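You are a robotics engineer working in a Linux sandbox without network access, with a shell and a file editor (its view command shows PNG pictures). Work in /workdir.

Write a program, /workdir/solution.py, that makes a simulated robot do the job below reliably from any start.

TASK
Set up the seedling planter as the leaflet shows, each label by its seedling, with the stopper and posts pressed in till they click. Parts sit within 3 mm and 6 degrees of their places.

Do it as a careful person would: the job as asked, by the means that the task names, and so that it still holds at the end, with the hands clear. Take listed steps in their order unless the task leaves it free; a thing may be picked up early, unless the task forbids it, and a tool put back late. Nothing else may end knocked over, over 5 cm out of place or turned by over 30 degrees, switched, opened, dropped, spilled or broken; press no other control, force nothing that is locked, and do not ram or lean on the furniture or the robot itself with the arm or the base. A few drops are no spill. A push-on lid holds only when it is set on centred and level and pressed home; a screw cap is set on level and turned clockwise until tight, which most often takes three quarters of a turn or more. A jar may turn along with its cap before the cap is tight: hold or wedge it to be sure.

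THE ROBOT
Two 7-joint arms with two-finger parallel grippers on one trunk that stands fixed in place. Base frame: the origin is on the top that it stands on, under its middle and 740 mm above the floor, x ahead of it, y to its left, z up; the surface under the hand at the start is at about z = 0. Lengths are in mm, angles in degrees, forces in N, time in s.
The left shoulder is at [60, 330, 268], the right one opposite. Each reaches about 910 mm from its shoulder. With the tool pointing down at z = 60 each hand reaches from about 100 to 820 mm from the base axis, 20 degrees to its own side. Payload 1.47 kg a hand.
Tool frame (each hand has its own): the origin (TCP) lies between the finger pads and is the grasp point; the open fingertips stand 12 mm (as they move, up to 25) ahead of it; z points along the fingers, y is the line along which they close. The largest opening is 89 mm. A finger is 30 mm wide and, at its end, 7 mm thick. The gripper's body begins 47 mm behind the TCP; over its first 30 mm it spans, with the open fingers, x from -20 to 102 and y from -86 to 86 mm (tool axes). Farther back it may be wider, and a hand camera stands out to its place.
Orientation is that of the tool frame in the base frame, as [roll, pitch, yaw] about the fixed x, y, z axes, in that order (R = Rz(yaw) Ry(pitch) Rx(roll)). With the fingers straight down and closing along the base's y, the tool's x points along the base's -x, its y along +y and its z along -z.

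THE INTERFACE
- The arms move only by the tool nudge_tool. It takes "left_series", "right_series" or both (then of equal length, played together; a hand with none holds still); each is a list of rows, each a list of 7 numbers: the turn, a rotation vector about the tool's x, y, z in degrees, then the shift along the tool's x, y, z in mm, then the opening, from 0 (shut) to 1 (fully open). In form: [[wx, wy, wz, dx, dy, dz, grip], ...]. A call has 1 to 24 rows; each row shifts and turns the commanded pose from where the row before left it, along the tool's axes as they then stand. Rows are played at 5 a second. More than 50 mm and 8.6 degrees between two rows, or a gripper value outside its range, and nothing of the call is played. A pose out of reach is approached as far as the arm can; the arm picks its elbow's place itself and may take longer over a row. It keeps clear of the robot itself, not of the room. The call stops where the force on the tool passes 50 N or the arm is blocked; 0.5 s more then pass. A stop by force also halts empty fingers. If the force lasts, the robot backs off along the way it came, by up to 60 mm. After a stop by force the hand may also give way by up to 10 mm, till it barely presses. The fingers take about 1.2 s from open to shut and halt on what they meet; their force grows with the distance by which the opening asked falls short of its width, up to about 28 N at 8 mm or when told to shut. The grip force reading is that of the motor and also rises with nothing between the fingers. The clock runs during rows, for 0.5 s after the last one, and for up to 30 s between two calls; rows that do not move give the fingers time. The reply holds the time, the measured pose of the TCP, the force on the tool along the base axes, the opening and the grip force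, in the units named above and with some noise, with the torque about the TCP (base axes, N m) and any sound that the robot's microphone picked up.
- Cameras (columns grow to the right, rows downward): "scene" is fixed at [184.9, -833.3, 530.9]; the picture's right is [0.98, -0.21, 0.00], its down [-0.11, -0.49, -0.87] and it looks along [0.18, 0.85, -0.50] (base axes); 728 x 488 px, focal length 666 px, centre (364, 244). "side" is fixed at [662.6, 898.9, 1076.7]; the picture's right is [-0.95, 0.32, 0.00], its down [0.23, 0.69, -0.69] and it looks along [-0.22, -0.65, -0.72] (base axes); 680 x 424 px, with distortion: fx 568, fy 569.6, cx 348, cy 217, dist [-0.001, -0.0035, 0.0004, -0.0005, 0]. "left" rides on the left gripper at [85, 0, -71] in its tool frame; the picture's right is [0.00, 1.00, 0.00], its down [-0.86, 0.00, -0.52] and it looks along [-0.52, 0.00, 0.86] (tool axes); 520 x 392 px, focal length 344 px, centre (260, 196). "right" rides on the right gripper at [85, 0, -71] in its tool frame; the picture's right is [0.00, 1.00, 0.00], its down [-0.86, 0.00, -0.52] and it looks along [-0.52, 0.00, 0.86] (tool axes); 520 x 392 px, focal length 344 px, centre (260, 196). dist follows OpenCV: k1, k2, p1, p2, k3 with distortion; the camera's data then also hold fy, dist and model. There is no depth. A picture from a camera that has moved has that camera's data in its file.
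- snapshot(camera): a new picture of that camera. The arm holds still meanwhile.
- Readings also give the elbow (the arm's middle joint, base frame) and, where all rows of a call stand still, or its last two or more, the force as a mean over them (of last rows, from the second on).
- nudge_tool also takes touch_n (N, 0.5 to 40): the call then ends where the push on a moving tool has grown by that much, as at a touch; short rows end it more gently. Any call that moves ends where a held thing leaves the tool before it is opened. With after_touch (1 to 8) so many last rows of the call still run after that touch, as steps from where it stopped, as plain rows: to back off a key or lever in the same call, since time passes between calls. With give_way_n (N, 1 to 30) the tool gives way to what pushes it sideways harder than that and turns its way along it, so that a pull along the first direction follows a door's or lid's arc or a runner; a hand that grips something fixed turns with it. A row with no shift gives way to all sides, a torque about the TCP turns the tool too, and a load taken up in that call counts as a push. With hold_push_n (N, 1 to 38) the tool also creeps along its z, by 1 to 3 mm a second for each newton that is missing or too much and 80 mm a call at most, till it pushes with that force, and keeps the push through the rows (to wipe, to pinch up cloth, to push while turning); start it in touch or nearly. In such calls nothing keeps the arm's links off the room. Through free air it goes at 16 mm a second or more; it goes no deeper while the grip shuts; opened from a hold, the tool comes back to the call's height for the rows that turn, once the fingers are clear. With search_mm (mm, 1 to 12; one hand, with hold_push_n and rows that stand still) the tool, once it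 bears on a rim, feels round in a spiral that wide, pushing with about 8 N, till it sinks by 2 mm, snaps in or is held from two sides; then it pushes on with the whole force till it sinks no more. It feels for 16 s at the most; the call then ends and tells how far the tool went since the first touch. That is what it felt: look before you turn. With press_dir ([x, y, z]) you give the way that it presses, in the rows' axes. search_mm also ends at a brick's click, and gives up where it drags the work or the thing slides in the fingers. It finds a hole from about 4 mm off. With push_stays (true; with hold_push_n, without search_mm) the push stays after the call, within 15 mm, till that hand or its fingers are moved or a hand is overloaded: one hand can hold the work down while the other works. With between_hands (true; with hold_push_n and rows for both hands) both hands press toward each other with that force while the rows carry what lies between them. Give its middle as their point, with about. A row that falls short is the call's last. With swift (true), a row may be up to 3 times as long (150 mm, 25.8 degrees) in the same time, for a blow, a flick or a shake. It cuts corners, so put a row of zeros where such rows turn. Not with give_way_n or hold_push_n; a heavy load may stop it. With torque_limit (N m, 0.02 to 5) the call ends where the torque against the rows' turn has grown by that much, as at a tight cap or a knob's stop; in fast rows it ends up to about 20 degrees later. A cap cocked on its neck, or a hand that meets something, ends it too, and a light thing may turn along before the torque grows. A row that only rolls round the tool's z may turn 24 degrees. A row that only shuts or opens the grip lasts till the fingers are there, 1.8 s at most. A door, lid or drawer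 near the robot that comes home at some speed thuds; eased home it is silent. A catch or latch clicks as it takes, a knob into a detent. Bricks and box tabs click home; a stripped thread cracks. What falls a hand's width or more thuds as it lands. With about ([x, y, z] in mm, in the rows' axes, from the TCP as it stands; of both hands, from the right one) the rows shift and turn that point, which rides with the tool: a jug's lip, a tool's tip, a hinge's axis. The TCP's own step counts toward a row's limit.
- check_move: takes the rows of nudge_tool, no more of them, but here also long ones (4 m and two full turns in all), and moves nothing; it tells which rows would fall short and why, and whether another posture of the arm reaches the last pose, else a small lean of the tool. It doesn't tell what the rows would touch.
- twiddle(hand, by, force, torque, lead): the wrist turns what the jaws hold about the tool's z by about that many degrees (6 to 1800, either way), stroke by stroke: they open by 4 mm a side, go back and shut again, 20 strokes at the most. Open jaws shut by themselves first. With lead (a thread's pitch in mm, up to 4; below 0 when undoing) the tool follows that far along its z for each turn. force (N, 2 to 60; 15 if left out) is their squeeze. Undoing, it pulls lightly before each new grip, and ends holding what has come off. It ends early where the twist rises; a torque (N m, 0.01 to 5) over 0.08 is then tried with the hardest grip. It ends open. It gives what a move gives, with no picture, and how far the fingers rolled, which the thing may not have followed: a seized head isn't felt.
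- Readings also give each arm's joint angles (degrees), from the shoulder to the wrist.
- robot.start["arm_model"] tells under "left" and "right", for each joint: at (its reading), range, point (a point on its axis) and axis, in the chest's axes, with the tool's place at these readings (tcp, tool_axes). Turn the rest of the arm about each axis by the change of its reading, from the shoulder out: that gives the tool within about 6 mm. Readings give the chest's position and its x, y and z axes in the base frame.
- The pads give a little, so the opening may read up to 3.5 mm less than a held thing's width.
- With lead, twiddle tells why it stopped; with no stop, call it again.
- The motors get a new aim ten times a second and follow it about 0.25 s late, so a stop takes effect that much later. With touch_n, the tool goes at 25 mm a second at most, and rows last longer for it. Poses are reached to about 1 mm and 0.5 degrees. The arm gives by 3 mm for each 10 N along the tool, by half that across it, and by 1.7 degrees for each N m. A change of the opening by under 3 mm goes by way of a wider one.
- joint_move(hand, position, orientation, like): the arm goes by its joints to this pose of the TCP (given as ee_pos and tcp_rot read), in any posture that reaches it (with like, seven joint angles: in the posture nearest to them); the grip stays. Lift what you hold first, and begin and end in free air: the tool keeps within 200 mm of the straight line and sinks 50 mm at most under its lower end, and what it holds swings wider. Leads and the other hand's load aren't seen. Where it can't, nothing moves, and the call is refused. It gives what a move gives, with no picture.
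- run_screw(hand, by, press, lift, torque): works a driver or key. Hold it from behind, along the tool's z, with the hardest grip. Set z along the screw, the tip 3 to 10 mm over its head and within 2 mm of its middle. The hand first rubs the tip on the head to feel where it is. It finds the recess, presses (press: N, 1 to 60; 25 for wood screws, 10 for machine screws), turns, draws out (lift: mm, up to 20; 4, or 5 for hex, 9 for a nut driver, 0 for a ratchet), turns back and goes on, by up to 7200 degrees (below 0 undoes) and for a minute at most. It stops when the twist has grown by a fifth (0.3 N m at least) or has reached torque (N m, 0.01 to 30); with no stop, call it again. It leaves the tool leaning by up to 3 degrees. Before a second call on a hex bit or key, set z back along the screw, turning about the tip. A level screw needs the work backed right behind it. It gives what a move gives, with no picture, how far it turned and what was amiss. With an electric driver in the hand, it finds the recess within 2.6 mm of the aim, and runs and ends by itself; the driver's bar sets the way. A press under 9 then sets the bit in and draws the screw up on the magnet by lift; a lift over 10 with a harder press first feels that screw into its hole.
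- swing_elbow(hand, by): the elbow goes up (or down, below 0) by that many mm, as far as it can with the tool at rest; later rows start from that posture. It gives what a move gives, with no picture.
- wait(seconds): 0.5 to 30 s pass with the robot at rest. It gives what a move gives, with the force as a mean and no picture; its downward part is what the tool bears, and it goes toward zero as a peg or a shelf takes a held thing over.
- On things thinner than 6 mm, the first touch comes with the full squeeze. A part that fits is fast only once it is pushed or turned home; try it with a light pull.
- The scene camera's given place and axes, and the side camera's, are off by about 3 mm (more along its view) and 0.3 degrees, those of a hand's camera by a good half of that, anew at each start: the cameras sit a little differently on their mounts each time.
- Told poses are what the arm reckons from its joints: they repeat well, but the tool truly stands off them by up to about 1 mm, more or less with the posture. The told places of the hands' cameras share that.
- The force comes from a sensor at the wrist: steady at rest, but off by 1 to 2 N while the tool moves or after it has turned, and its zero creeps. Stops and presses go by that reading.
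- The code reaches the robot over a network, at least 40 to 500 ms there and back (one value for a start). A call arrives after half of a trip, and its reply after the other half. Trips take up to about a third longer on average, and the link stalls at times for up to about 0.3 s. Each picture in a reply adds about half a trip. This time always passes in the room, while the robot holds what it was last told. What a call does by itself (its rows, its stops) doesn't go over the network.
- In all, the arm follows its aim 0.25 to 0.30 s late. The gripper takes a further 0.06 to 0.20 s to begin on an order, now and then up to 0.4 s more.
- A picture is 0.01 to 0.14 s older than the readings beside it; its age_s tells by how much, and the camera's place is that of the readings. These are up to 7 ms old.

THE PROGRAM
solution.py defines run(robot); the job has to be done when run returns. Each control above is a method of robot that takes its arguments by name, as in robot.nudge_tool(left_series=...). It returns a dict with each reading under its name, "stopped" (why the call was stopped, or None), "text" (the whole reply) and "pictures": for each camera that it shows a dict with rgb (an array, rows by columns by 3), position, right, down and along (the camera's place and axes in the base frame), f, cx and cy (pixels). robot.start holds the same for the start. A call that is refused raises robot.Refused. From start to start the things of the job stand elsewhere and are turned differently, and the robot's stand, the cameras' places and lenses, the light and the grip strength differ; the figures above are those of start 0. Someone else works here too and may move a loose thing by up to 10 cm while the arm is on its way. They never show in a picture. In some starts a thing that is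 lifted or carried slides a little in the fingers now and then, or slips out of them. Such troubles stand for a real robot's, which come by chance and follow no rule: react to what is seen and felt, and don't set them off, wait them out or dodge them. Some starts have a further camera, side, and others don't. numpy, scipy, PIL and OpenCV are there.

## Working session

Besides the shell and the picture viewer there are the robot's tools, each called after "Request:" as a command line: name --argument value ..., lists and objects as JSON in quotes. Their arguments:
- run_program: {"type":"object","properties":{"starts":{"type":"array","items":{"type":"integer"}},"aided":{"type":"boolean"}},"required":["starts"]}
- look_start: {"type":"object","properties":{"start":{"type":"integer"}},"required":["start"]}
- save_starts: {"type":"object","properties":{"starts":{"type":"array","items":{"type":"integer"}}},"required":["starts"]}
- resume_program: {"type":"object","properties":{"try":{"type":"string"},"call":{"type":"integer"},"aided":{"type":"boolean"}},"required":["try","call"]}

Start 0 reads:
clock: 0.0
left_ee_pos: [449.4, 109.7, 281.3]
left_tcp_rot: [180.0, 0.0, -180.0]
left_wrist_force: [0.0, 0.0, 0.0]
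left_wrist_torque: [0.0, 0.0, 0.0]
left_opening: 88.7
left_grasp_force: 0.1
left_joint angles: [27.2, -5.8, 2.2, 114.6, 0.2, 71.2, -150.7]
left_elbow: [78.9, 318.0, 564.9]
right_ee_pos: [325.4, -219.5, 370.3]
right_tcp_rot: [179.9, 0.1, -180.0]
right_wrist_force: [0.0, 0.0, 0.0]
right_wrist_torque: [0.0, 0.0, 0.0]
right_opening: 88.7
right_grasp_force: 0.0
right_joint angles: [62.0, -41.6, -24.4, 124.8, -16.0, 93.9, -137.9]
right_elbow: [4.9, -479.9, 519.1]
chest position: [0.1, -0.2, 267.9]
chest axes: [[1.0, 0.0004, 0.0], [-0.0004, 1.0, 0.0], [0.0, 0.0, 1.0]]
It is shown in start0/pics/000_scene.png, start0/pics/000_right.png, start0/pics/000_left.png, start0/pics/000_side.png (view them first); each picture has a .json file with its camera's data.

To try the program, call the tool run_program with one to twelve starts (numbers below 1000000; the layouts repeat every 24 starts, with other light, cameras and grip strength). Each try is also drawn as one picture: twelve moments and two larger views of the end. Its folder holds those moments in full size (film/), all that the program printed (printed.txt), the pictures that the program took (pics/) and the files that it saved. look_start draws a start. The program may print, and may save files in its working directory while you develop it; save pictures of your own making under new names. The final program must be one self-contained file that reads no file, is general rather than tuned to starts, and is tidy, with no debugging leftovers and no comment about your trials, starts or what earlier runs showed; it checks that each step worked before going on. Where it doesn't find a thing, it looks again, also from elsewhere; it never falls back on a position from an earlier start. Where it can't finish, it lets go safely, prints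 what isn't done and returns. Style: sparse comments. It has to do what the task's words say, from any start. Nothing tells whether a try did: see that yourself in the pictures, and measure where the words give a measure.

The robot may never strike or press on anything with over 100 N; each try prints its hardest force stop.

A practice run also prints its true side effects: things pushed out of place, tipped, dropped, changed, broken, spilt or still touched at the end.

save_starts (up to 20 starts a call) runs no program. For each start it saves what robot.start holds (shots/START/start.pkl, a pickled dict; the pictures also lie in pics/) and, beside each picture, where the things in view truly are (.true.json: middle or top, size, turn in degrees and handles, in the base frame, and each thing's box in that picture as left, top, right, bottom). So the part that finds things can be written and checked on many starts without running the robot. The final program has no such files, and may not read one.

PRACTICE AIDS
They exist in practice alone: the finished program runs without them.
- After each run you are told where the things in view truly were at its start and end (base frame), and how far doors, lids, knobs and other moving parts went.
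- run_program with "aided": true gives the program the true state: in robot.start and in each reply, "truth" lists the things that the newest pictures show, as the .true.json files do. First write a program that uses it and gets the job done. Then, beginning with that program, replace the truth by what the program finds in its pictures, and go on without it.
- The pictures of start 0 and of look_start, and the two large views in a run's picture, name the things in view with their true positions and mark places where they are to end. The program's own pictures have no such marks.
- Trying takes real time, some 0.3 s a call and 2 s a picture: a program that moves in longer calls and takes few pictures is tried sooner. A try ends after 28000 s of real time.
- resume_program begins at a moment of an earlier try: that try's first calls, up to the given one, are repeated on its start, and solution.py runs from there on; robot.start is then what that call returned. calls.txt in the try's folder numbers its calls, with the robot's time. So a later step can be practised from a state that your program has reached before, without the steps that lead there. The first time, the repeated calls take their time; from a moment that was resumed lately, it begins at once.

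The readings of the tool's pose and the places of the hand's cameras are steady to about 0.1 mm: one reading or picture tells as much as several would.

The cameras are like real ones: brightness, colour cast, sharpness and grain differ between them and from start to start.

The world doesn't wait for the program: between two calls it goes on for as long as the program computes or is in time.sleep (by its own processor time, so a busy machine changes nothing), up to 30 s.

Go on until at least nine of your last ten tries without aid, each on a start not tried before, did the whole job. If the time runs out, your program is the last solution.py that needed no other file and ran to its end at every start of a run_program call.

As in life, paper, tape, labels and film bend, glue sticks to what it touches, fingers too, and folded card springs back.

```bash
cd /workdir; ls -laR . | head -50; cat start0/pics/*.json; nproc; free -g; python3 -c "import cv2,scipy,numpy;print(cv2.__version__,scipy.__version__,numpy.__version__)"; pip list 2>/dev/null
```

```text
.:
total 16
drwxr-xr-x  4 agent agent 4096 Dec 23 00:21 .
drwxr-xr-x 22 root  root  4096 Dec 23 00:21 ..
drwxr-xr-x  2 agent agent 4096 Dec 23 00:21 pics
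drwxr-xr-x  3 agent agent 4096 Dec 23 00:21 start0

./pics:
total 8
drwxr-xr-x 2 agent agent 4096 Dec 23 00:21 .
drwxr-xr-x 4 agent agent 4096 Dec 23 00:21 ..

./start0:
total 12
drwxr-xr-x 3 agent agent 4096 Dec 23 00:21 .
drwxr-xr-x 4 agent agent 4096 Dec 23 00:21 ..
drwxr-xr-x 2 agent agent 4096 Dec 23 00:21 pics

./start0/pics:
total 1728
drwxr-xr-x 2 agent agent   4096 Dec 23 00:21 .
drwxr-xr-x 3 agent agent   4096 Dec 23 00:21 ..
-rw-r--r-- 1 agent agent    190 Jan  1  1970 000_left.json
-rw-r--r-- 1 agent agent 284529 Jan  1  1970 000_left.png
-rw-r--r-- 1 agent agent    193 Jan  1  1970 000_right.json
-rw-r--r-- 1 agent agent 361086 Jan  1  1970 000_right.png
-rw-r--r-- 1 agent agent    196 Jan  1  1970 000_scene.json
-rw-r--r-- 1 agent agent 649587 Jan  1  1970 000_scene.png
-rw-r--r-- 1 agent agent    274 Jan  1  1970 000_side.json
-rw-r--r-- 1 agent agent 439610 Jan  1  1970 000_side.png
{"position": [364.7, 109.9, 352.2], "right": [-0.0011, 1.0, 0.0004], "down": [0.856, 0.0008, 0.5169], "along": [0.5169, 0.0009, -0.856], "f": 344.5, "cx": 260.0, "cy": 196.0, "age_s": 0.039}{"position": [239.4, -220.3, 441.2], "right": [-0.0011, 1.0, 0.0012], "down": [0.8552, 0.0004, 0.5183], "along": [0.5183, 0.0016, -0.8552], "f": 344.5, "cx": 260.0, "cy": 196.0, "age_s": 0.042}{"position": [184.9, -833.3, 530.9], "right": [0.9775, -0.2109, 0.0], "down": [-0.1054, -0.4886, -0.8661], "along": [0.1827, 0.8467, -0.4998], "f": 665.7, "cx": 364.0, "cy": 244.0, "age_s": 0.094}{"position": [662.6, 898.9, 1076.7], "right": [-0.9465, 0.3226, 0.0], "down": [0.2334, 0.685, -0.6902], "along": [-0.2226, -0.6533, -0.7237], "f": 568.0, "cx": 348.0, "cy": 217.0, "fy": 569.6, "dist": [-0.001, -0.0035, 0.0004, -0.0005, 0], "model": "radial", "age_s": 0.078}2
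               total        used        free      shared  buff/cache   available
Mem:               3           0           3           0           0           3
Swap:              0           0           0
4.12.0 1.16.1 2.3.5
```

View /workdir/start0/pics/000_scene.png

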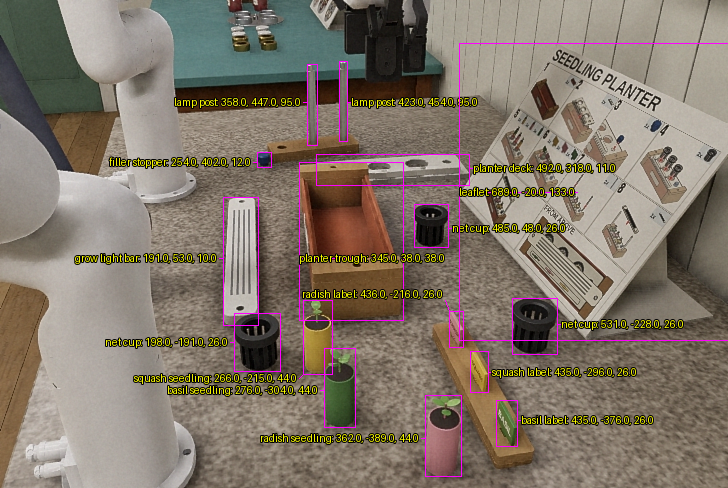

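View /workdir/start0/pics/000_right.png

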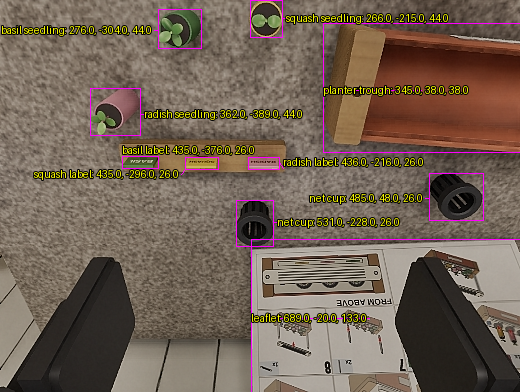

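View /workdir/start0/pics/000_left.png

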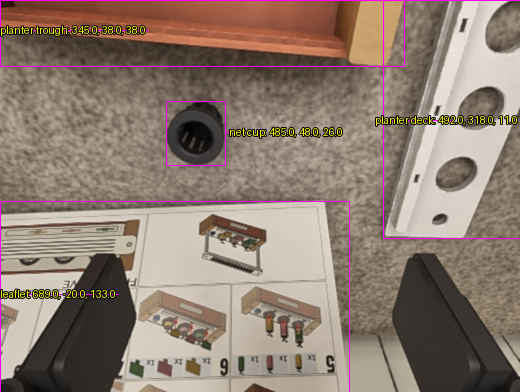

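View /workdir/start0/pics/000_side.png

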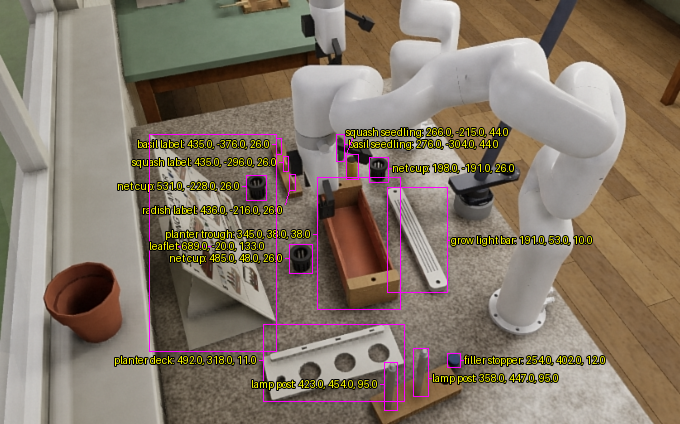

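Request:
save_starts --starts '[0,1,2,3,4,5,6,7,8,9,10,11]'

```text
shots/0: start.pkl, pics/000_scene.true.json, pics/000_right.true.json, pics/000_left.true.json, pics/000_side.true.json
shots/1: start.pkl, pics/000_scene.true.json, pics/000_right.true.json, pics/000_left.true.json, pics/000_side.true.json
shots/2: start.pkl, pics/000_scene.true.json, pics/000_right.true.json, pics/000_left.true.json, pics/000_side.true.json
shots/3: start.pkl, pics/000_scene.true.json, pics/000_right.true.json, pics/000_left.true.json, pics/000_side.true.json
shots/4: start.pkl, pics/000_scene.true.json, pics/000_right.true.json, pics/000_left.true.json, pics/000_side.true.json
shots/5: start.pkl, pics/000_scene.true.json, pics/000_right.true.json, pics/000_left.true.json, pics/000_side.true.json
shots/6: start.pkl, pics/000_scene.true.json, pics/000_right.true.json, pics/000_left.true.json, pics/000_side.true.json
shots/7: start.pkl, pics/000_scene.true.json, pics/000_right.true.json, pics/000_left.true.json, pics/000_side.true.json
shots/8: start.pkl, pics/000_scene.true.json, pics/000_right.true.json, pics/000_left.true.json, pics/000_side.true.json
shots/9: start.pkl, pics/000_scene.true.json, pics/000_right.true.json, pics/000_left.true.json, pics/000_side.true.json
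shots/10: start.pkl, pics/000_scene.true.json, pics/000_right.true.json, pics/000_left.true.json, pics/000_side.true.json
shots/11: start.pkl, pics/000_scene.true.json, pics/000_right.true.json, pics/000_left.true.json, pics/000_side.true.json
```

```bash
cd /workdir; ls -R shots/0; cat shots/0/pics/000_scene.true.json; echo; python3 -c "
import pickle
d=pickle.load(open('shots/0/start.pkl','rb'))
for k,v in d.items():
    if k=='pictures':
        for c,p in v.items(): print(c,{a:(b if a!='rgb' else b.shape) for a,b in p.items()})
    else: print(k,repr(v))
"
```

```text
shots/0:
pics
start.pkl

shots/0/pics:
000_left.json
000_left.png
000_left.true.json
000_right.json
000_right.png
000_right.true.json
000_scene.json
000_scene.png
000_scene.true.json
000_side.json
000_side.png
000_side.true.json
{"time_s": 0.0, "things": [{"name": "planter trough", "centre": [345.0, 38.0, 38.0], "size": [344.0, 116.0, 76.0], "yaw": -95.0, "tilt": 0, "foot_top_z": [0.0, 76.0], "box": [299, 162, 403, 320]}, {"name": "planter deck", "centre": [492.0, 318.0, 11.0], "size": [282.0, 100.0, 22.0], "yaw": -2.0, "tilt": 0, "foot_top_z": [0.0, 22.0], "box": [316, 154, 469, 185]}, {"name": "net cup", "centre": [485.0, 48.0, 26.0], "size": [53.0, 53.0, 52.0], "yaw": 75.0, "tilt": 0, "foot_top_z": [0.0, 52.0], "box": [414, 204, 448, 247]}, {"name": "basil seedling", "centre": [276.0, -304.0, 44.0], "size": [32.0, 32.0, 87.0], "yaw": 119.0, "tilt": 0, "foot_top_z": [0.0, 87.0], "box": [324, 348, 355, 427]}, {"name": "basil label", "centre": [435.0, -376.0, 26.0], "size": [40.0, 4.0, 37.0], "yaw": -90.0, "tilt": 0, "foot_top_z": [7.0, 44.0], "box": [496, 400, 517, 446]}, {"name": "net cup", "centre": [198.0, -191.0, 26.0], "size": [53.0, 53.0, 52.0], "yaw": 169.0, "tilt": 0, "foot_top_z": [0.0, 52.0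], "box": [234, 313, 280, 371]}, {"name": "radish seedling", "centre": [362.0, -389.0, 44.0], "size": [32.0, 32.0, 87.0], "yaw": -13.0, "tilt": 0, "foot_top_z": [0.0, 87.0], "box": [425, 395, 461, 476]}, {"name": "radish label", "centre": [436.0, -216.0, 26.0], "size": [40.0, 4.0, 37.0], "yaw": -90.0, "tilt": 0, "foot_top_z": [7.0, 44.0], "box": [449, 311, 463, 347]}, {"name": "net cup", "centre": [531.0, -228.0, 26.0], "size": [53.0, 53.0, 52.0], "yaw": 79.0, "tilt": 0, "foot_top_z": [0.0, 52.0], "box": [512, 298, 557, 354]}, {"name": "squash seedling", "centre": [266.0, -215.0, 44.0], "size": [32.0, 32.0, 87.0], "yaw": -92.0, "tilt": 0, "foot_top_z": [0.0, 87.0], "box": [303, 300, 332, 374]}, {"name": "squash label", "centre": [435.0, -296.0, 26.0], "size": [40.0, 4.0, 37.0], "yaw": -90.0, "tilt": 0, "foot_top_z": [7.0, 44.0], "box": [470, 351, 488, 392]}, {"name": "grow light bar", "centre": [191.0, 53.0, 10.0], "size": [344.0, 44.0, 19.0], "yaw": -94.0, "tilt": 0, "foot_top_z": [0.0, 19.0], "box": [223, 197, 258, 325]}, {"name": "filler stopper", "centre": [254.0, 402.0, 12.0], "size": [26.0, 26.0, 23.0], "yaw": -116.0, "tilt": 0, "foot_top_z": [0.0, 23.0], "box": [257, 152, 271, 167]}, {"name": "lamp post", "centre": [358.0, 447.0, 95.0], "size": [16.0, 16.0, 174.0], "yaw": -84.0, "tilt": 0, "foot_top_z": [8.0, 182.0], "box": [307, 64, 317, 145]}, {"name": "lamp post", "centre": [423.0, 454.0, 95.0], "size": [16.0, 16.0, 174.0], "yaw": -84.0, "tilt": 0, "foot_top_z": [8.0, 182.0], "box": [339, 61, 347, 141]}, {"name": "leaflet", "centre": [689.0, -20.0, 133.0], "size": [420.0, 193.0, 265.0], "yaw": -87.0, "tilt": 0, "foot_top_z": [0.0, 265.0], "box": [459, 43, 728, 340]}]}
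stopped None
text 'clock: 0.0\nleft_ee_pos: [449.4, 109.7, 281.3]\nleft_tcp_rot: [180.0, 0.0, -180.0]\nleft_wrist_force: [0.0, 0.0, 0.0]\nleft_wrist_torque: [0.0, 0.0, 0.0]\nleft_opening: 88.7\nleft_grasp_force: 0.1\nleft_joint angles: [27.2, -5.8, 2.2, 114.6, 0.2, 71.2, -150.7]\nleft_elbow: [78.9, 318.0, 564.9]\nright_ee_pos: [325.4, -219.5, 370.3]\nright_tcp_rot: [179.9, 0.1, -180.0]\nright_wrist_force: [0.0, 0.0, 0.0]\nright_wrist_torque: [0.0, 0.0, 0.0]\nright_opening: 88.7\nright_grasp_force: 0.0\nright_joint angles: [62.0, -41.6, -24.4, 124.8, -16.0, 93.9, -137.9]\nright_elbow: [4.9, -479.9, 519.1]\nchest position: [0.1, -0.2, 267.9]\nchest axes: [[1.0, 0.0004, 0.0], [-0.0004, 1.0, 0.0], [0.0, 0.0, 1.0]]'
clock 0.0
left_ee_pos [449.4, 109.7, 281.3]
left_tcp_rot [180.0, 0.0, -180.0]
left_wrist_force [0.0, 0.0, 0.0]
left_wrist_torque [0.0, 0.0, 0.0]
left_opening 88.7
left_grasp_force 0.1
left_joint angles [27.2, -5.8, 2.2, 114.6, 0.2, 71.2, -150.7]
left_elbow [78.9, 318.0, 564.9]
right_ee_pos [325.4, -219.5, 370.3]
right_tcp_rot [179.9, 0.1, -180.0]
right_wrist_force [0.0, 0.0, 0.0]
right_wrist_torque [0.0, 0.0, 0.0]
right_opening 88.7
right_grasp_force 0.0
right_joint angles [62.0, -41.6, -24.4, 124.8, -16.0, 93.9, -137.9]
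right_elbow [4.9, -479.9, 519.1]
chest position [0.1, -0.2, 267.9]
chest axes [[1.0, 0.0004, 0.0], [-0.0004, 1.0, 0.0], [0.0, 0.0, 1.0]]
scene {'position': array([ 184.9, -833.3,  530.9]), 'right': array([ 0.9775, -0.2109,  0.    ]), 'down': array([-0.1054, -0.4886, -0.8661]), 'along': array([ 0.1827,  0.8467, -0.4998]), 'f': 665.7, 'cx': 364.0, 'cy': 244.0, 'age_s': 0.094, 'rgb': (488, 728, 3)}
right {'position': array([ 239.4, -220.3,  441.2]), 'right': array([-0.0011,  1.    ,  0.0012]), 'down': array([8.552e-01, 4.000e-04, 5.183e-01]), 'along': array([ 0.5183,  0.0016, -0.8552]), 'f': 344.5, 'cx': 260.0, 'cy': 196.0, 'age_s': 0.042, 'rgb': (392, 520, 3)}
left {'position': array([364.7, 109.9, 352.2]), 'right': array([-1.1e-03,  1.0e+00,  4.0e-04]), 'down': array([8.560e-01, 8.000e-04, 5.169e-01]), 'along': array([ 0.5169,  0.0009, -0.856 ]), 'f': 344.5, 'cx': 260.0, 'cy': 196.0, 'age_s': 0.039, 'rgb': (392, 520, 3)}
side {'position': array([ 662.6,  898.9, 1076.7]), 'right': array([-0.9465,  0.3226,  0.    ]), 'down': array([ 0.2334,  0.685 , -0.6902]), 'along': array([-0.2226, -0.6533, -0.7237]), 'f': 568.0, 'cx': 348.0, 'cy': 217.0, 'fy': 569.6, 'dist': array([-0.001 , -0.0035,  0.0004, -0.0005,  0.    ]), 'model': 'radial', 'age_s': 0.078, 'rgb': (424, 680, 3)}
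arm_model {'left': {'at': [27.24, -5.83, 2.18, 114.6, 0.23, 71.24, -150.65], 'range': [[-175.0, 175.0], [-116.0, 118.0], [-175.0, 175.0], [-3.0, 181.0], [-175.0, 175.0], [-95.0, 178.0], [-175.0, 175.0]], 'point': [[60.0, 330.0, 0.0], [60.0, 330.0, 0.0], [33.6, 343.6, 291.5], [79.1, 318.0, 296.8], [383.4, 146.6, 260.0], [383.4, 146.6, 260.0], [449.6, 109.4, 162.9]], 'axis': [[0.0, 0.0, -1.0], [0.4576, 0.8891, 0.0], [0.0902, -0.0464, -0.9948], [0.4909, 0.8712, 0.0039], [-0.8254, 0.4637, 0.3219], [0.4897, 0.8719, 0.0], [0.0004, -0.0002, 1.0]], 'slides': [False, False, False, False, False, False, False], 'tcp': [449.5, 109.5, 13.1], 'tool_axes': [[-1.0, -0.0004, 0.0004], [-0.0004, 1.0, 0.0002], [-0.0004, 0.0002, -1.0]]}, 'right': {'at': [61.98, -41.61, -24.42, 124.82, -15.96, 93.89, -137.93], 'range': [[-175.0, 175.0], [-116.0, 118.0], [-175.0, 175.0], [-3.0, 181.0], [-175.0, 175.0], [-95.0, 178.0], [-175.0, 175.0]], 'point': [[60.0, -330.0, 0.0], [60.0, -330.0, 0.0], [-31.4, -501.8, 219.1], [4.5, -480.4, 250.8], [268.6, -270.7, 349.0], [268.6, -270.7, 349.0], [325.1, -219.7, 252.1]], 'axis': [[0.0, 0.0, 1.0], [-0.8827, 0.4699, 0.0], [-0.312, -0.5862, 0.7476], [-0.6585, 0.7007, 0.2746], [0.7404, 0.6686, 0.0695], [-0.6702, 0.7422, 0.0003], [0.001, 0.0014, -1.0]], 'slides': [False, False, False, False, False, False, False], 'tcp': [325.2, -219.5, 102.3], 'tool_axes': [[-1.0, -0.0002, -0.001], [-0.0002, 1.0, 0.0014], [0.001, 0.0014, -1.0]]}}
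```

```bash
cd /workdir; mkdir -p v; python3 -c "
import pickle,cv2,numpy as np
ims=[]
for s in range(12):
    d=pickle.load(open(f'shots/{s}/start.pkl','rb'))
    p=d['pictures']
    print(s,{c:(p[c]['rgb'].shape,p[c]['f'],np.round(p[c]['position']),p[c].get('dist')) for c in p}, d['chest position'], d['left_ee_pos'],d['right_ee_pos'])
    ims.append(cv2.resize(p['scene']['rgb'][:,:,::-1],(728,488)))
for k in range(2):
    cv2.imwrite(f'v/scenes{k}.png',np.vstack([np.hstack(ims[6*k+2*i:6*k+2*i+2]) for i in range(3)]))
d=pickle.load(open('shots/0/start.pkl','rb'))
cv2.imwrite('v/a.png',cv2.resize(d['pictures']['scene']['rgb'][30:488,200:728,::-1],None,fx=3,fy=3,interpolation=cv2.INTER_CUBIC))
"
```

```text
0 {'scene': ((488, 728, 3), 665.7, array([ 185., -833.,  531.]), None), 'right': ((392, 520, 3), 344.5, array([ 239., -220.,  441.]), None), 'left': ((392, 520, 3), 344.5, array([365., 110., 352.]), None), 'side': ((424, 680, 3), 568.0, array([ 663.,  899., 1077.]), array([-0.001 , -0.0035,  0.0004, -0.0005,  0.    ]))} [0.1, -0.2, 267.9] [449.4, 109.7, 281.3] [325.4, -219.5, 370.3]
1 {'scene': ((488, 728, 3), 670.4, array([  772., -1090.,   440.]), None), 'right': ((392, 520, 3), 344.5, array([ 331., -200.,  349.]), None), 'left': ((392, 520, 3), 344.5, array([321., 223., 356.]), None), 'side': ((424, 680, 3), 503.8, array([-100., -387.,  950.]), array([-0.001 , -0.0035,  0.0004, -0.0005,  0.    ]))} [-0.1, 0.0, 268.0] [405.5, 222.6, 285.4] [417.5, -199.6, 277.9]
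2 {'scene': ((488, 728, 3), 670.4, array([  12., 1272.,  558.]), None), 'right': ((392, 520, 3), 344.5, array([ 340., -181.,  356.]), None), 'left': ((392, 520, 3), 344.5, array([278., 146., 412.]), None), 'side': ((424, 680, 3), 479.3, array([-130., -378.,  900.]), array([-0.001 , -0.0035,  0.0004, -0.0005,  0.    ]))} [0.1, 0.0, 267.8] [363.4, 146.0, 341.5] [426.2, -180.4, 285.7]
3 {'scene': ((488, 728, 3), 614.0, array([ 671., 1096.,  543.]), None), 'right': ((392, 520, 3), 344.5, array([418.,   8., 342.]), None), 'left': ((392, 520, 3), 344.5, array([321., 495., 394.]), None), 'side': ((424, 680, 3), 421.5, array([-188., -259.,  869.]), array([-0.001 , -0.0035,  0.0004, -0.0005,  0.    ]))} [0.0, -0.2, 268.0] [406.3, 495.3, 323.2] [502.5, 7.6, 270.9]
4 {'scene': ((488, 728, 3), 627.4, array([ 442., -833.,  386.]), None), 'right': ((392, 520, 3), 344.5, array([370., -83., 333.]), None), 'left': ((392, 520, 3), 344.5, array([328., 208., 372.]), None), 'side': ((424, 680, 3), 577.1, array([-79., 491., 982.]), array([-0.001 , -0.0035,  0.0004, -0.0005,  0.    ]))} [-0.1, 0.1, 268.0] [413.4, 208.1, 300.7] [455.2, -83.6, 261.7]
5 {'scene': ((488, 728, 3), 618.3, array([629., 787., 539.]), None), 'right': ((392, 520, 3), 344.5, array([ 264., -305.,  403.]), None), 'left': ((392, 520, 3), 344.5, array([303.,  55., 396.]), None), 'side': ((424, 680, 3), 577.1, array([  -91., -1542.,  1048.]), array([-0.001 , -0.0035,  0.0004, -0.0005,  0.    ]))} [-0.1, -0.1, 268.1] [387.7, 55.1, 325.4] [348.6, -303.9, 331.6]
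6 {'scene': ((488, 728, 3), 670.4, array([ 431., 1716.,  794.]), None), 'right': ((392, 520, 3), 344.5, array([ 340., -182.,  360.]), None), 'left': ((392, 520, 3), 344.5, array([334., 197., 355.]), None), 'side': ((424, 680, 3), 560.7, array([-282., -299.,  862.]), array([-0.001 , -0.0035,  0.0004, -0.0005,  0.    ]))} [-0.0, -0.1, 268.2] [418.7, 196.6, 284.2] [424.9, -180.9, 288.5]
7 {'scene': ((488, 728, 3), 599.8, array([ 515., 1034.,  542.]), None), 'right': ((392, 520, 3), 344.5, array([ 290., -112.,  387.]), None), 'left': ((392, 520, 3), 344.5, array([265., 175., 400.]), None), 'side': ((424, 680, 3), 577.1, array([-975., 1559., 1412.]), array([-0.001 , -0.0035,  0.0004, -0.0005,  0.    ]))} [-0.1, 0.2, 268.1] [350.4, 175.3, 328.7] [375.5, -110.9, 315.9]
8 {'scene': ((488, 728, 3), 561.4, array([205., 950., 408.]), None), 'right': ((392, 520, 3), 344.5, array([ 349., -329.,  351.]), None), 'left': ((392, 520, 3), 344.5, array([407.,  13., 351.]), None), 'side': ((424, 680, 3), 577.1, array([ 248., 1459., 1125.]), array([-0.001 , -0.0035,  0.0004, -0.0005,  0.    ]))} [-0.0, 0.0, 267.9] [492.5, 13.3, 280.2] [433.9, -329.6, 280.2]
9 {'scene': ((488, 728, 3), 670.4, array([   44., -1394.,   643.]), None), 'right': ((392, 520, 3), 344.5, array([ 340., -441.,  383.]), None), 'left': ((392, 520, 3), 344.5, array([377., -26., 414.]), None), 'side': ((424, 680, 3), 492.9, array([708., 244., 998.]), array([-0.001 , -0.0035,  0.0004, -0.0005,  0.    ]))} [0.0, -0.1, 268.1] [461.8, -26.7, 342.9] [425.6, -440.2, 311.6]
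10 {'scene': ((488, 728, 3), 580.2, array([ 83., 994., 492.]), None), 'right': ((392, 520, 3), 344.5, array([ 257., -192.,  435.]), None), 'left': ((392, 520, 3), 344.5, array([291., 107., 433.]), None), 'side': ((424, 680, 3), 577.1, array([  56., 1469., 1212.]), array([-0.001 , -0.0035,  0.0004, -0.0005,  0.    ]))} [0.0, 0.1, 268.0] [376.7, 106.9, 362.1] [341.0, -192.1, 363.8]
11 {'scene': ((488, 728, 3), 630.3, array([376., 845., 495.]), None), 'right': ((392, 520, 3), 344.5, array([ 317., -299.,  341.]), None), 'left': ((392, 520, 3), 344.5, array([305.,  35., 364.]), None), 'side': ((424, 680, 3), 568.5, array([ -88.,   62., 1078.]), array([-0.001 , -0.0035,  0.0004, -0.0005,  0.    ]))} [0.0, -0.1, 268.1] [389.8, 34.8, 292.8] [402.3, -298.5, 270.1]
```

View /workdir/v/a.png

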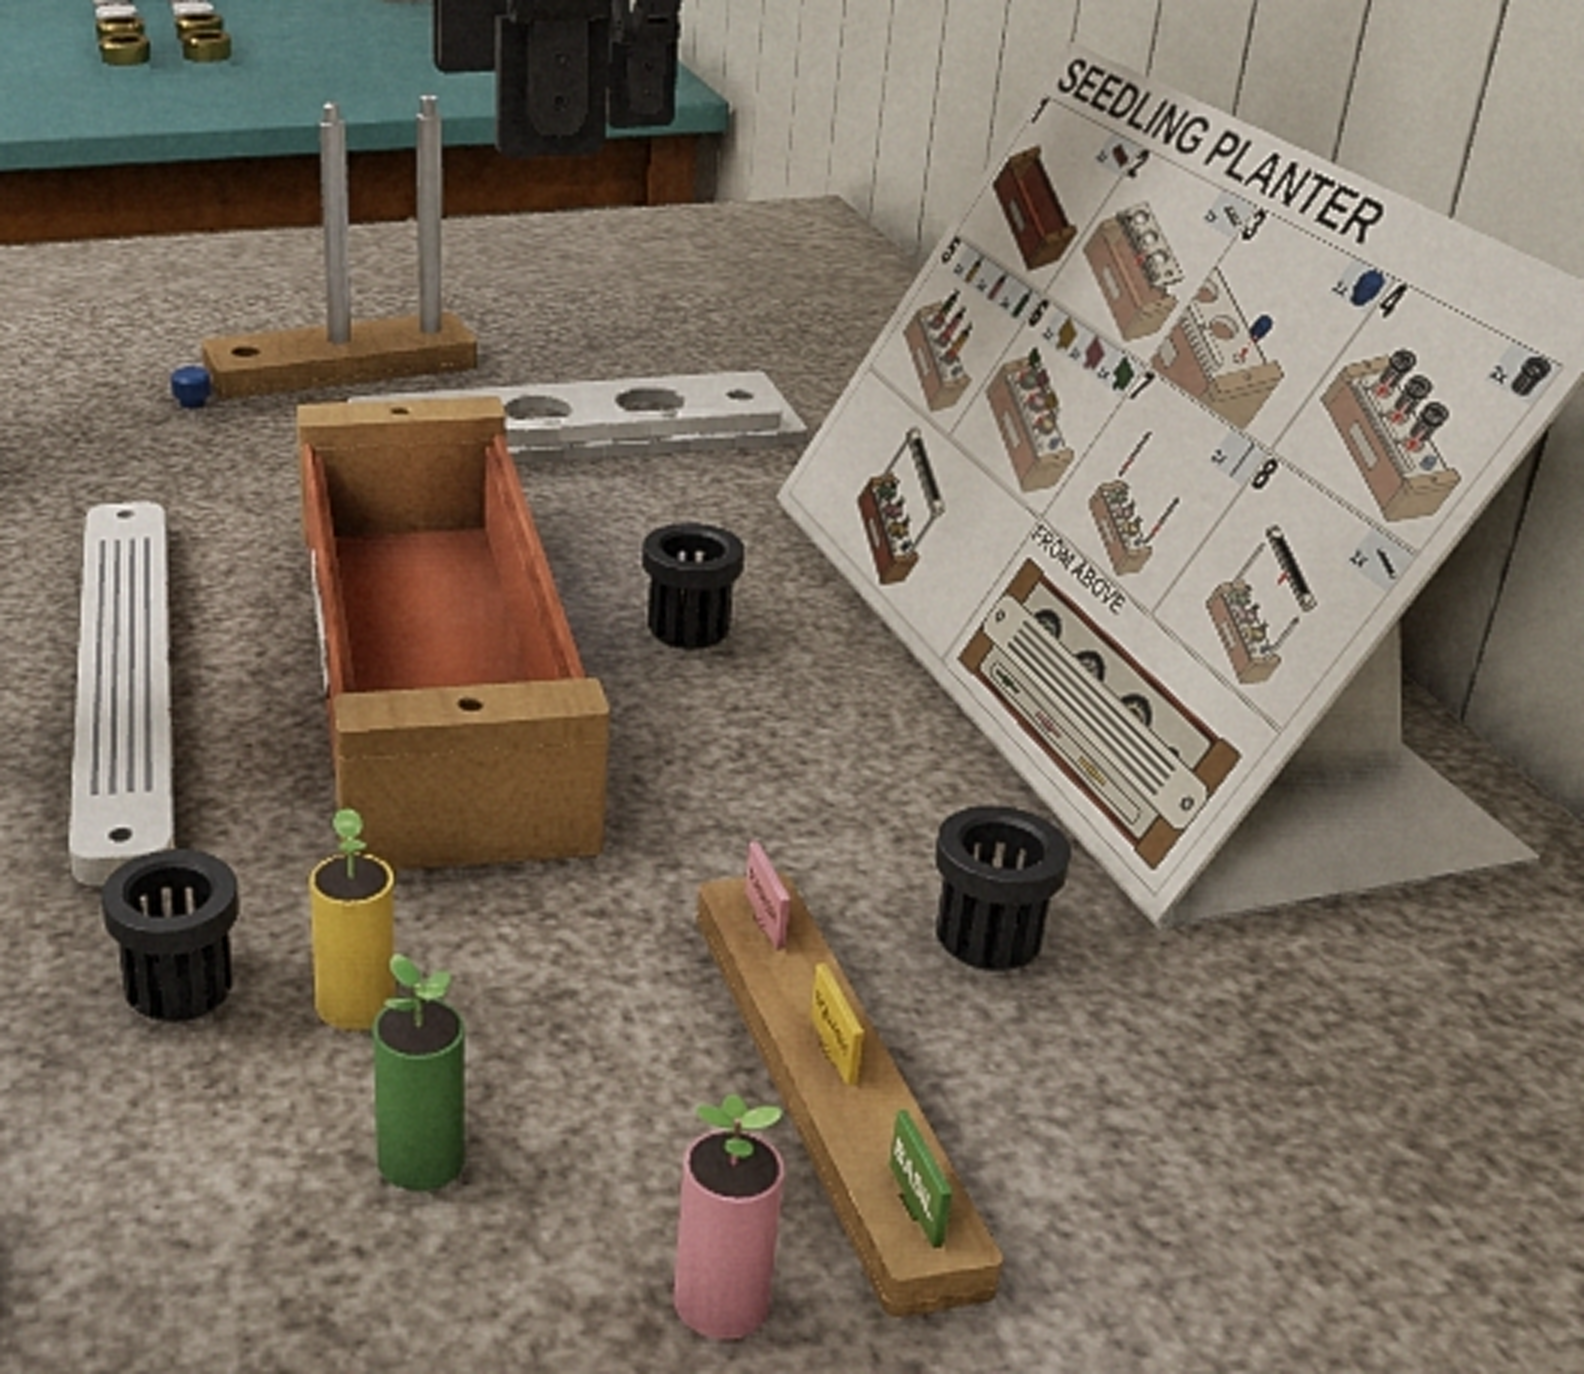

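View /workdir/v/scenes0.png

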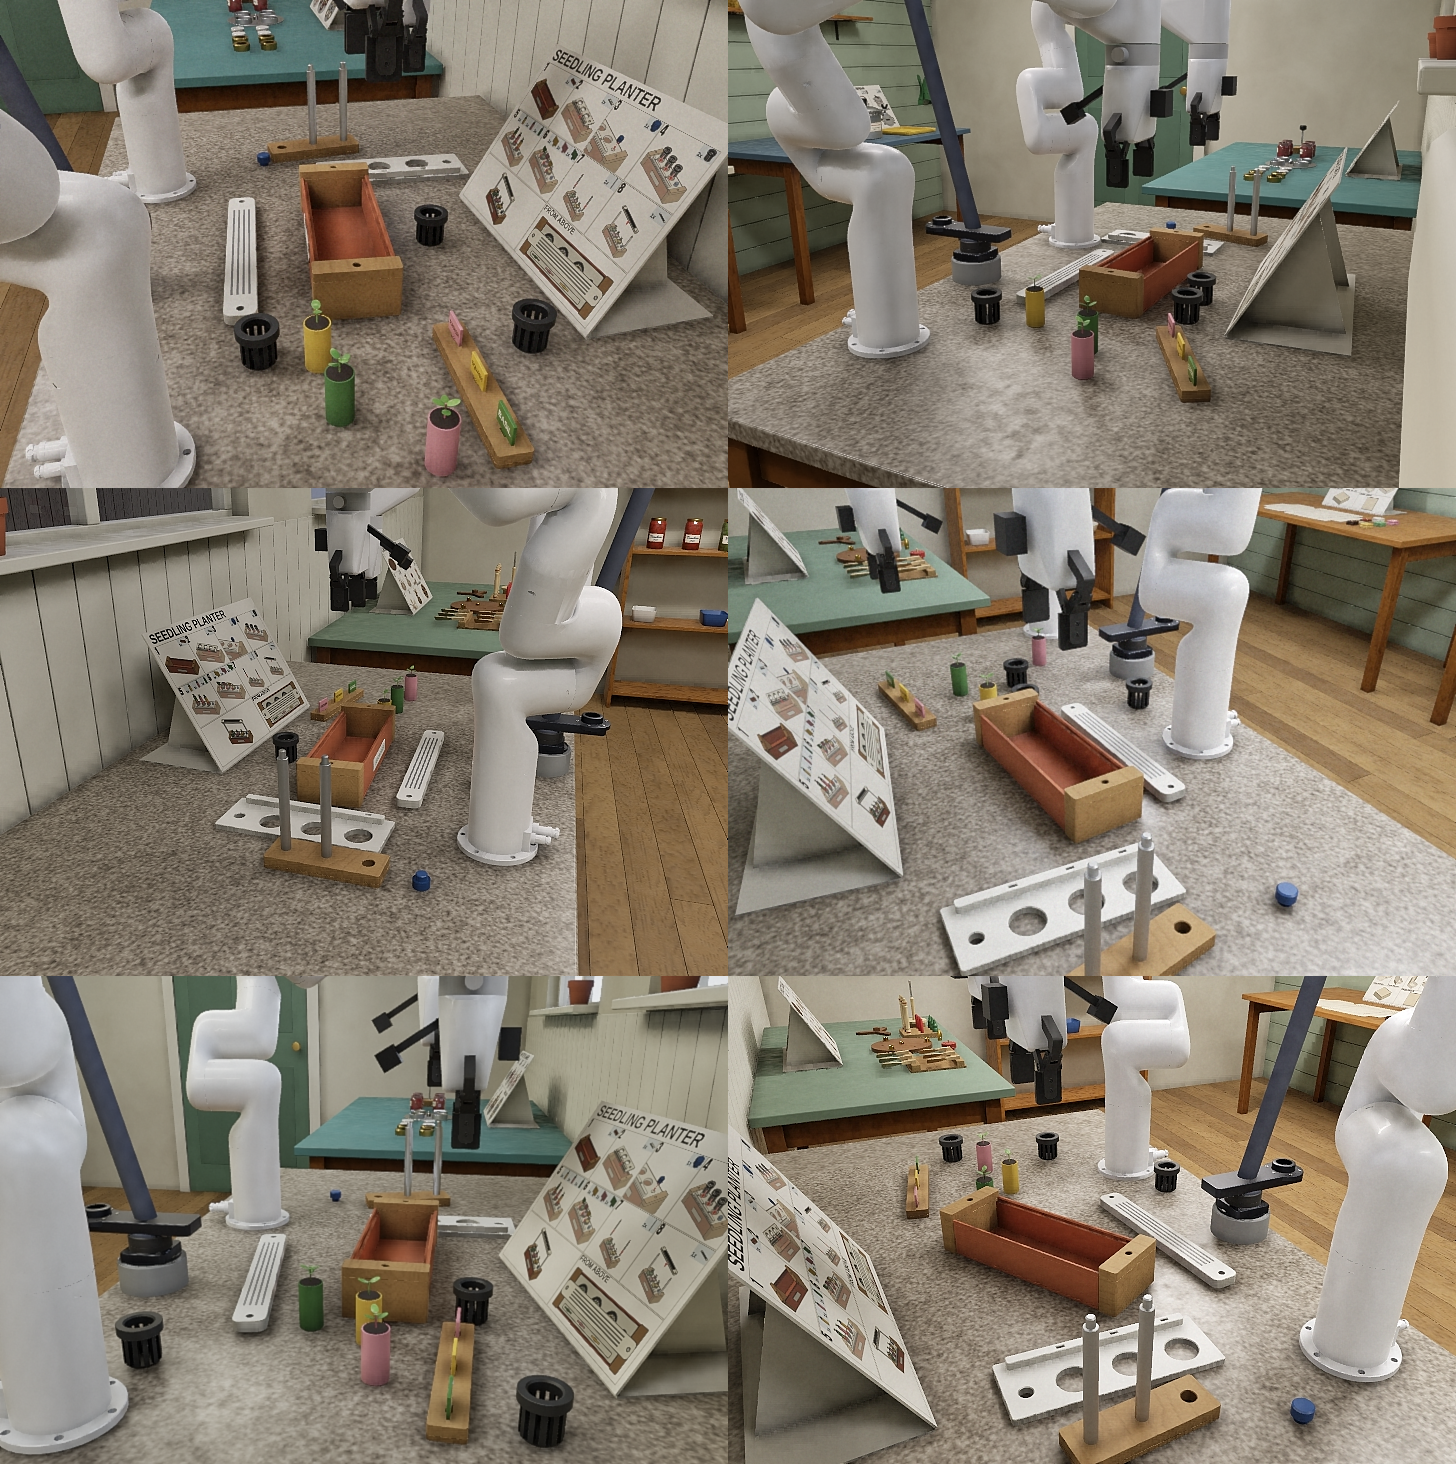

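View /workdir/v/scenes1.png

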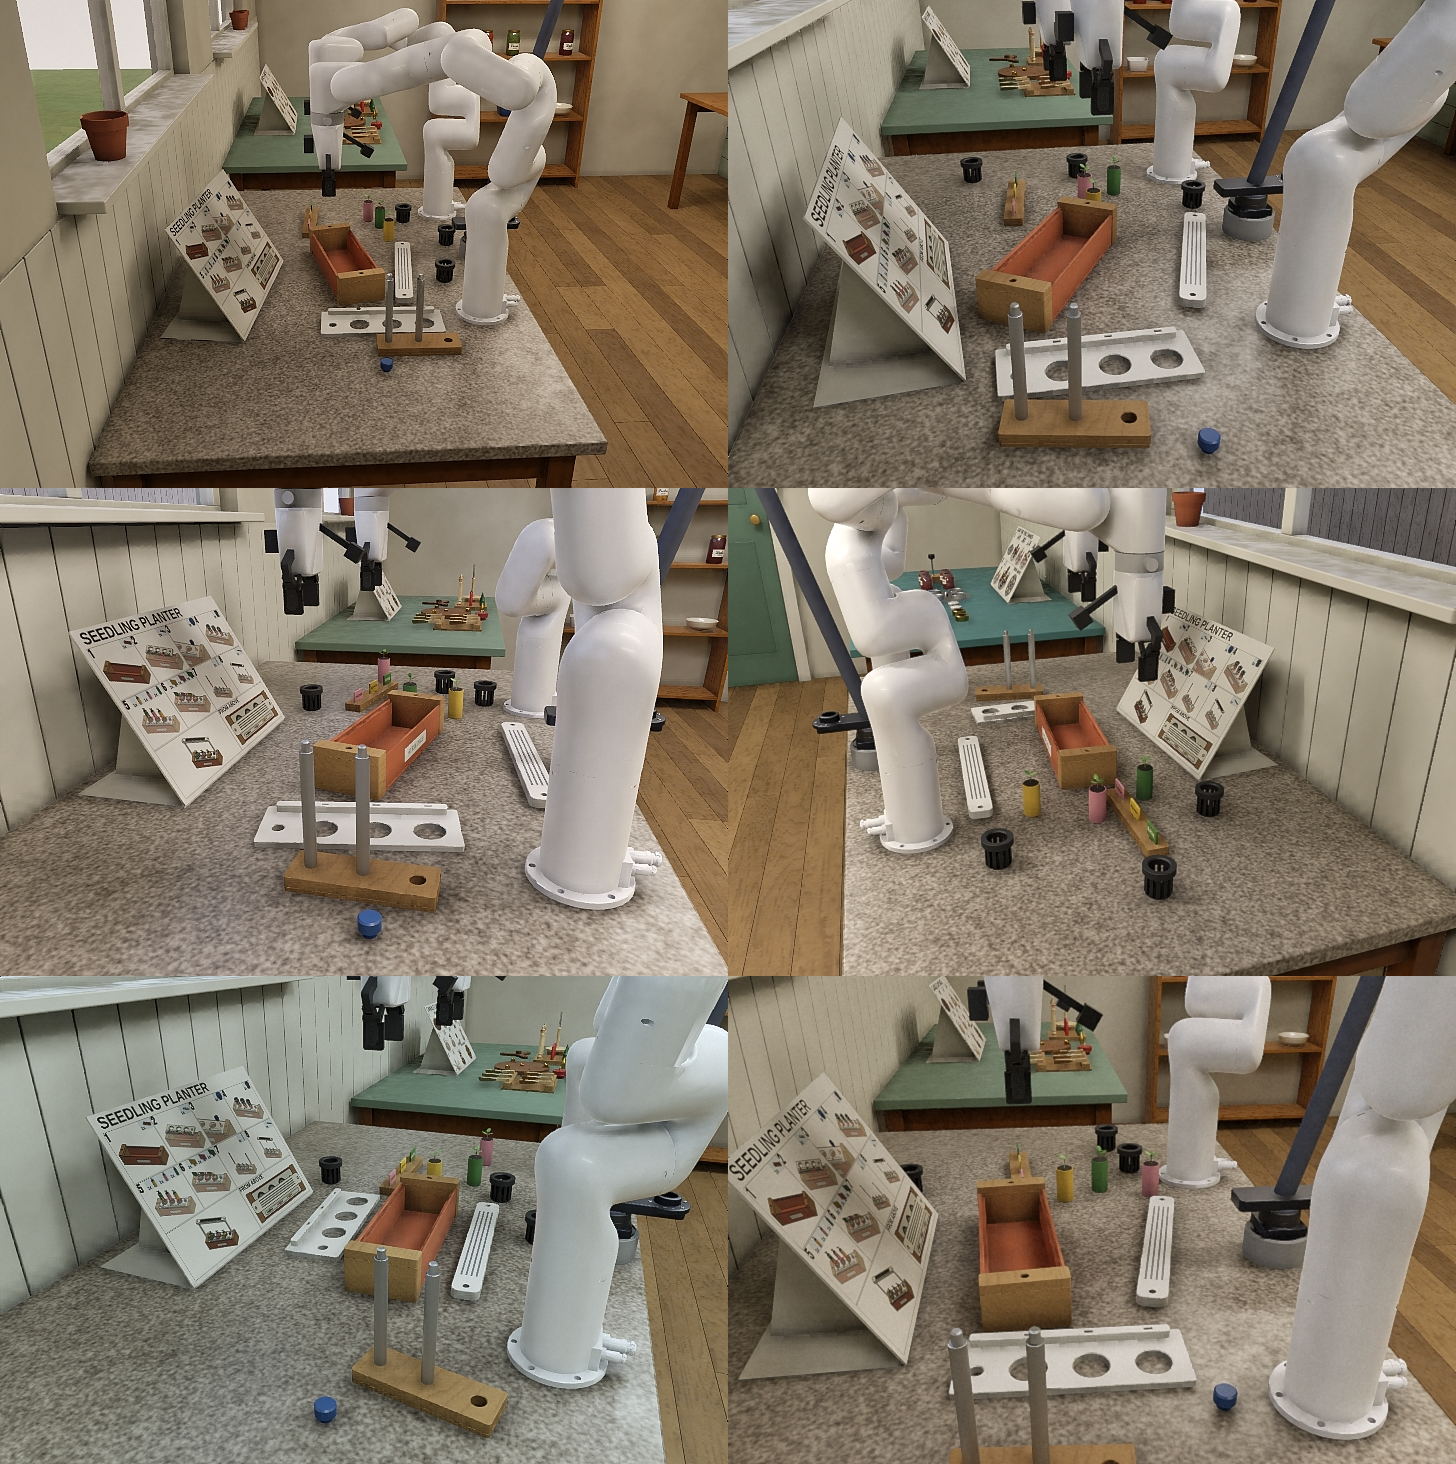

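Request:
save_starts --starts '[12,13,14,15,16,17,18,19,20,21,22,23]'

```text
shots/12: start.pkl, pics/000_scene.true.json, pics/000_right.true.json, pics/000_left.true.json, pics/000_side.true.json
shots/13: start.pkl, pics/000_scene.true.json, pics/000_right.true.json, pics/000_left.true.json, pics/000_side.true.json
shots/14: start.pkl, pics/000_scene.true.json, pics/000_right.true.json, pics/000_left.true.json, pics/000_side.true.json
shots/15: start.pkl, pics/000_scene.true.json, pics/000_right.true.json, pics/000_left.true.json, pics/000_side.true.json
shots/16: start.pkl, pics/000_scene.true.json, pics/000_right.true.json, pics/000_left.true.json, pics/000_side.true.json
shots/17: start.pkl, pics/000_scene.true.json, pics/000_right.true.json, pics/000_left.true.json, pics/000_side.true.json
shots/18: start.pkl, pics/000_scene.true.json, pics/000_right.true.json, pics/000_left.true.json, pics/000_side.true.json
shots/19: start.pkl, pics/000_scene.true.json, pics/000_right.true.json, pics/000_left.true.json, pics/000_side.true.json
shots/20: start.pkl, pics/000_scene.true.json, pics/000_right.true.json, pics/000_left.true.json, pics/000_side.true.json
shots/21: start.pkl, pics/000_scene.true.json, pics/000_right.true.json, pics/000_left.true.json, pics/000_side.true.json
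shots/22: start.pkl, pics/000_scene.true.json, pics/000_right.true.json, pics/000_left.true.json, pics/000_side.true.json
shots/23: start.pkl, pics/000_scene.true.json, pics/000_right.true.json, pics/000_left.true.json, pics/000_side.true.json
```

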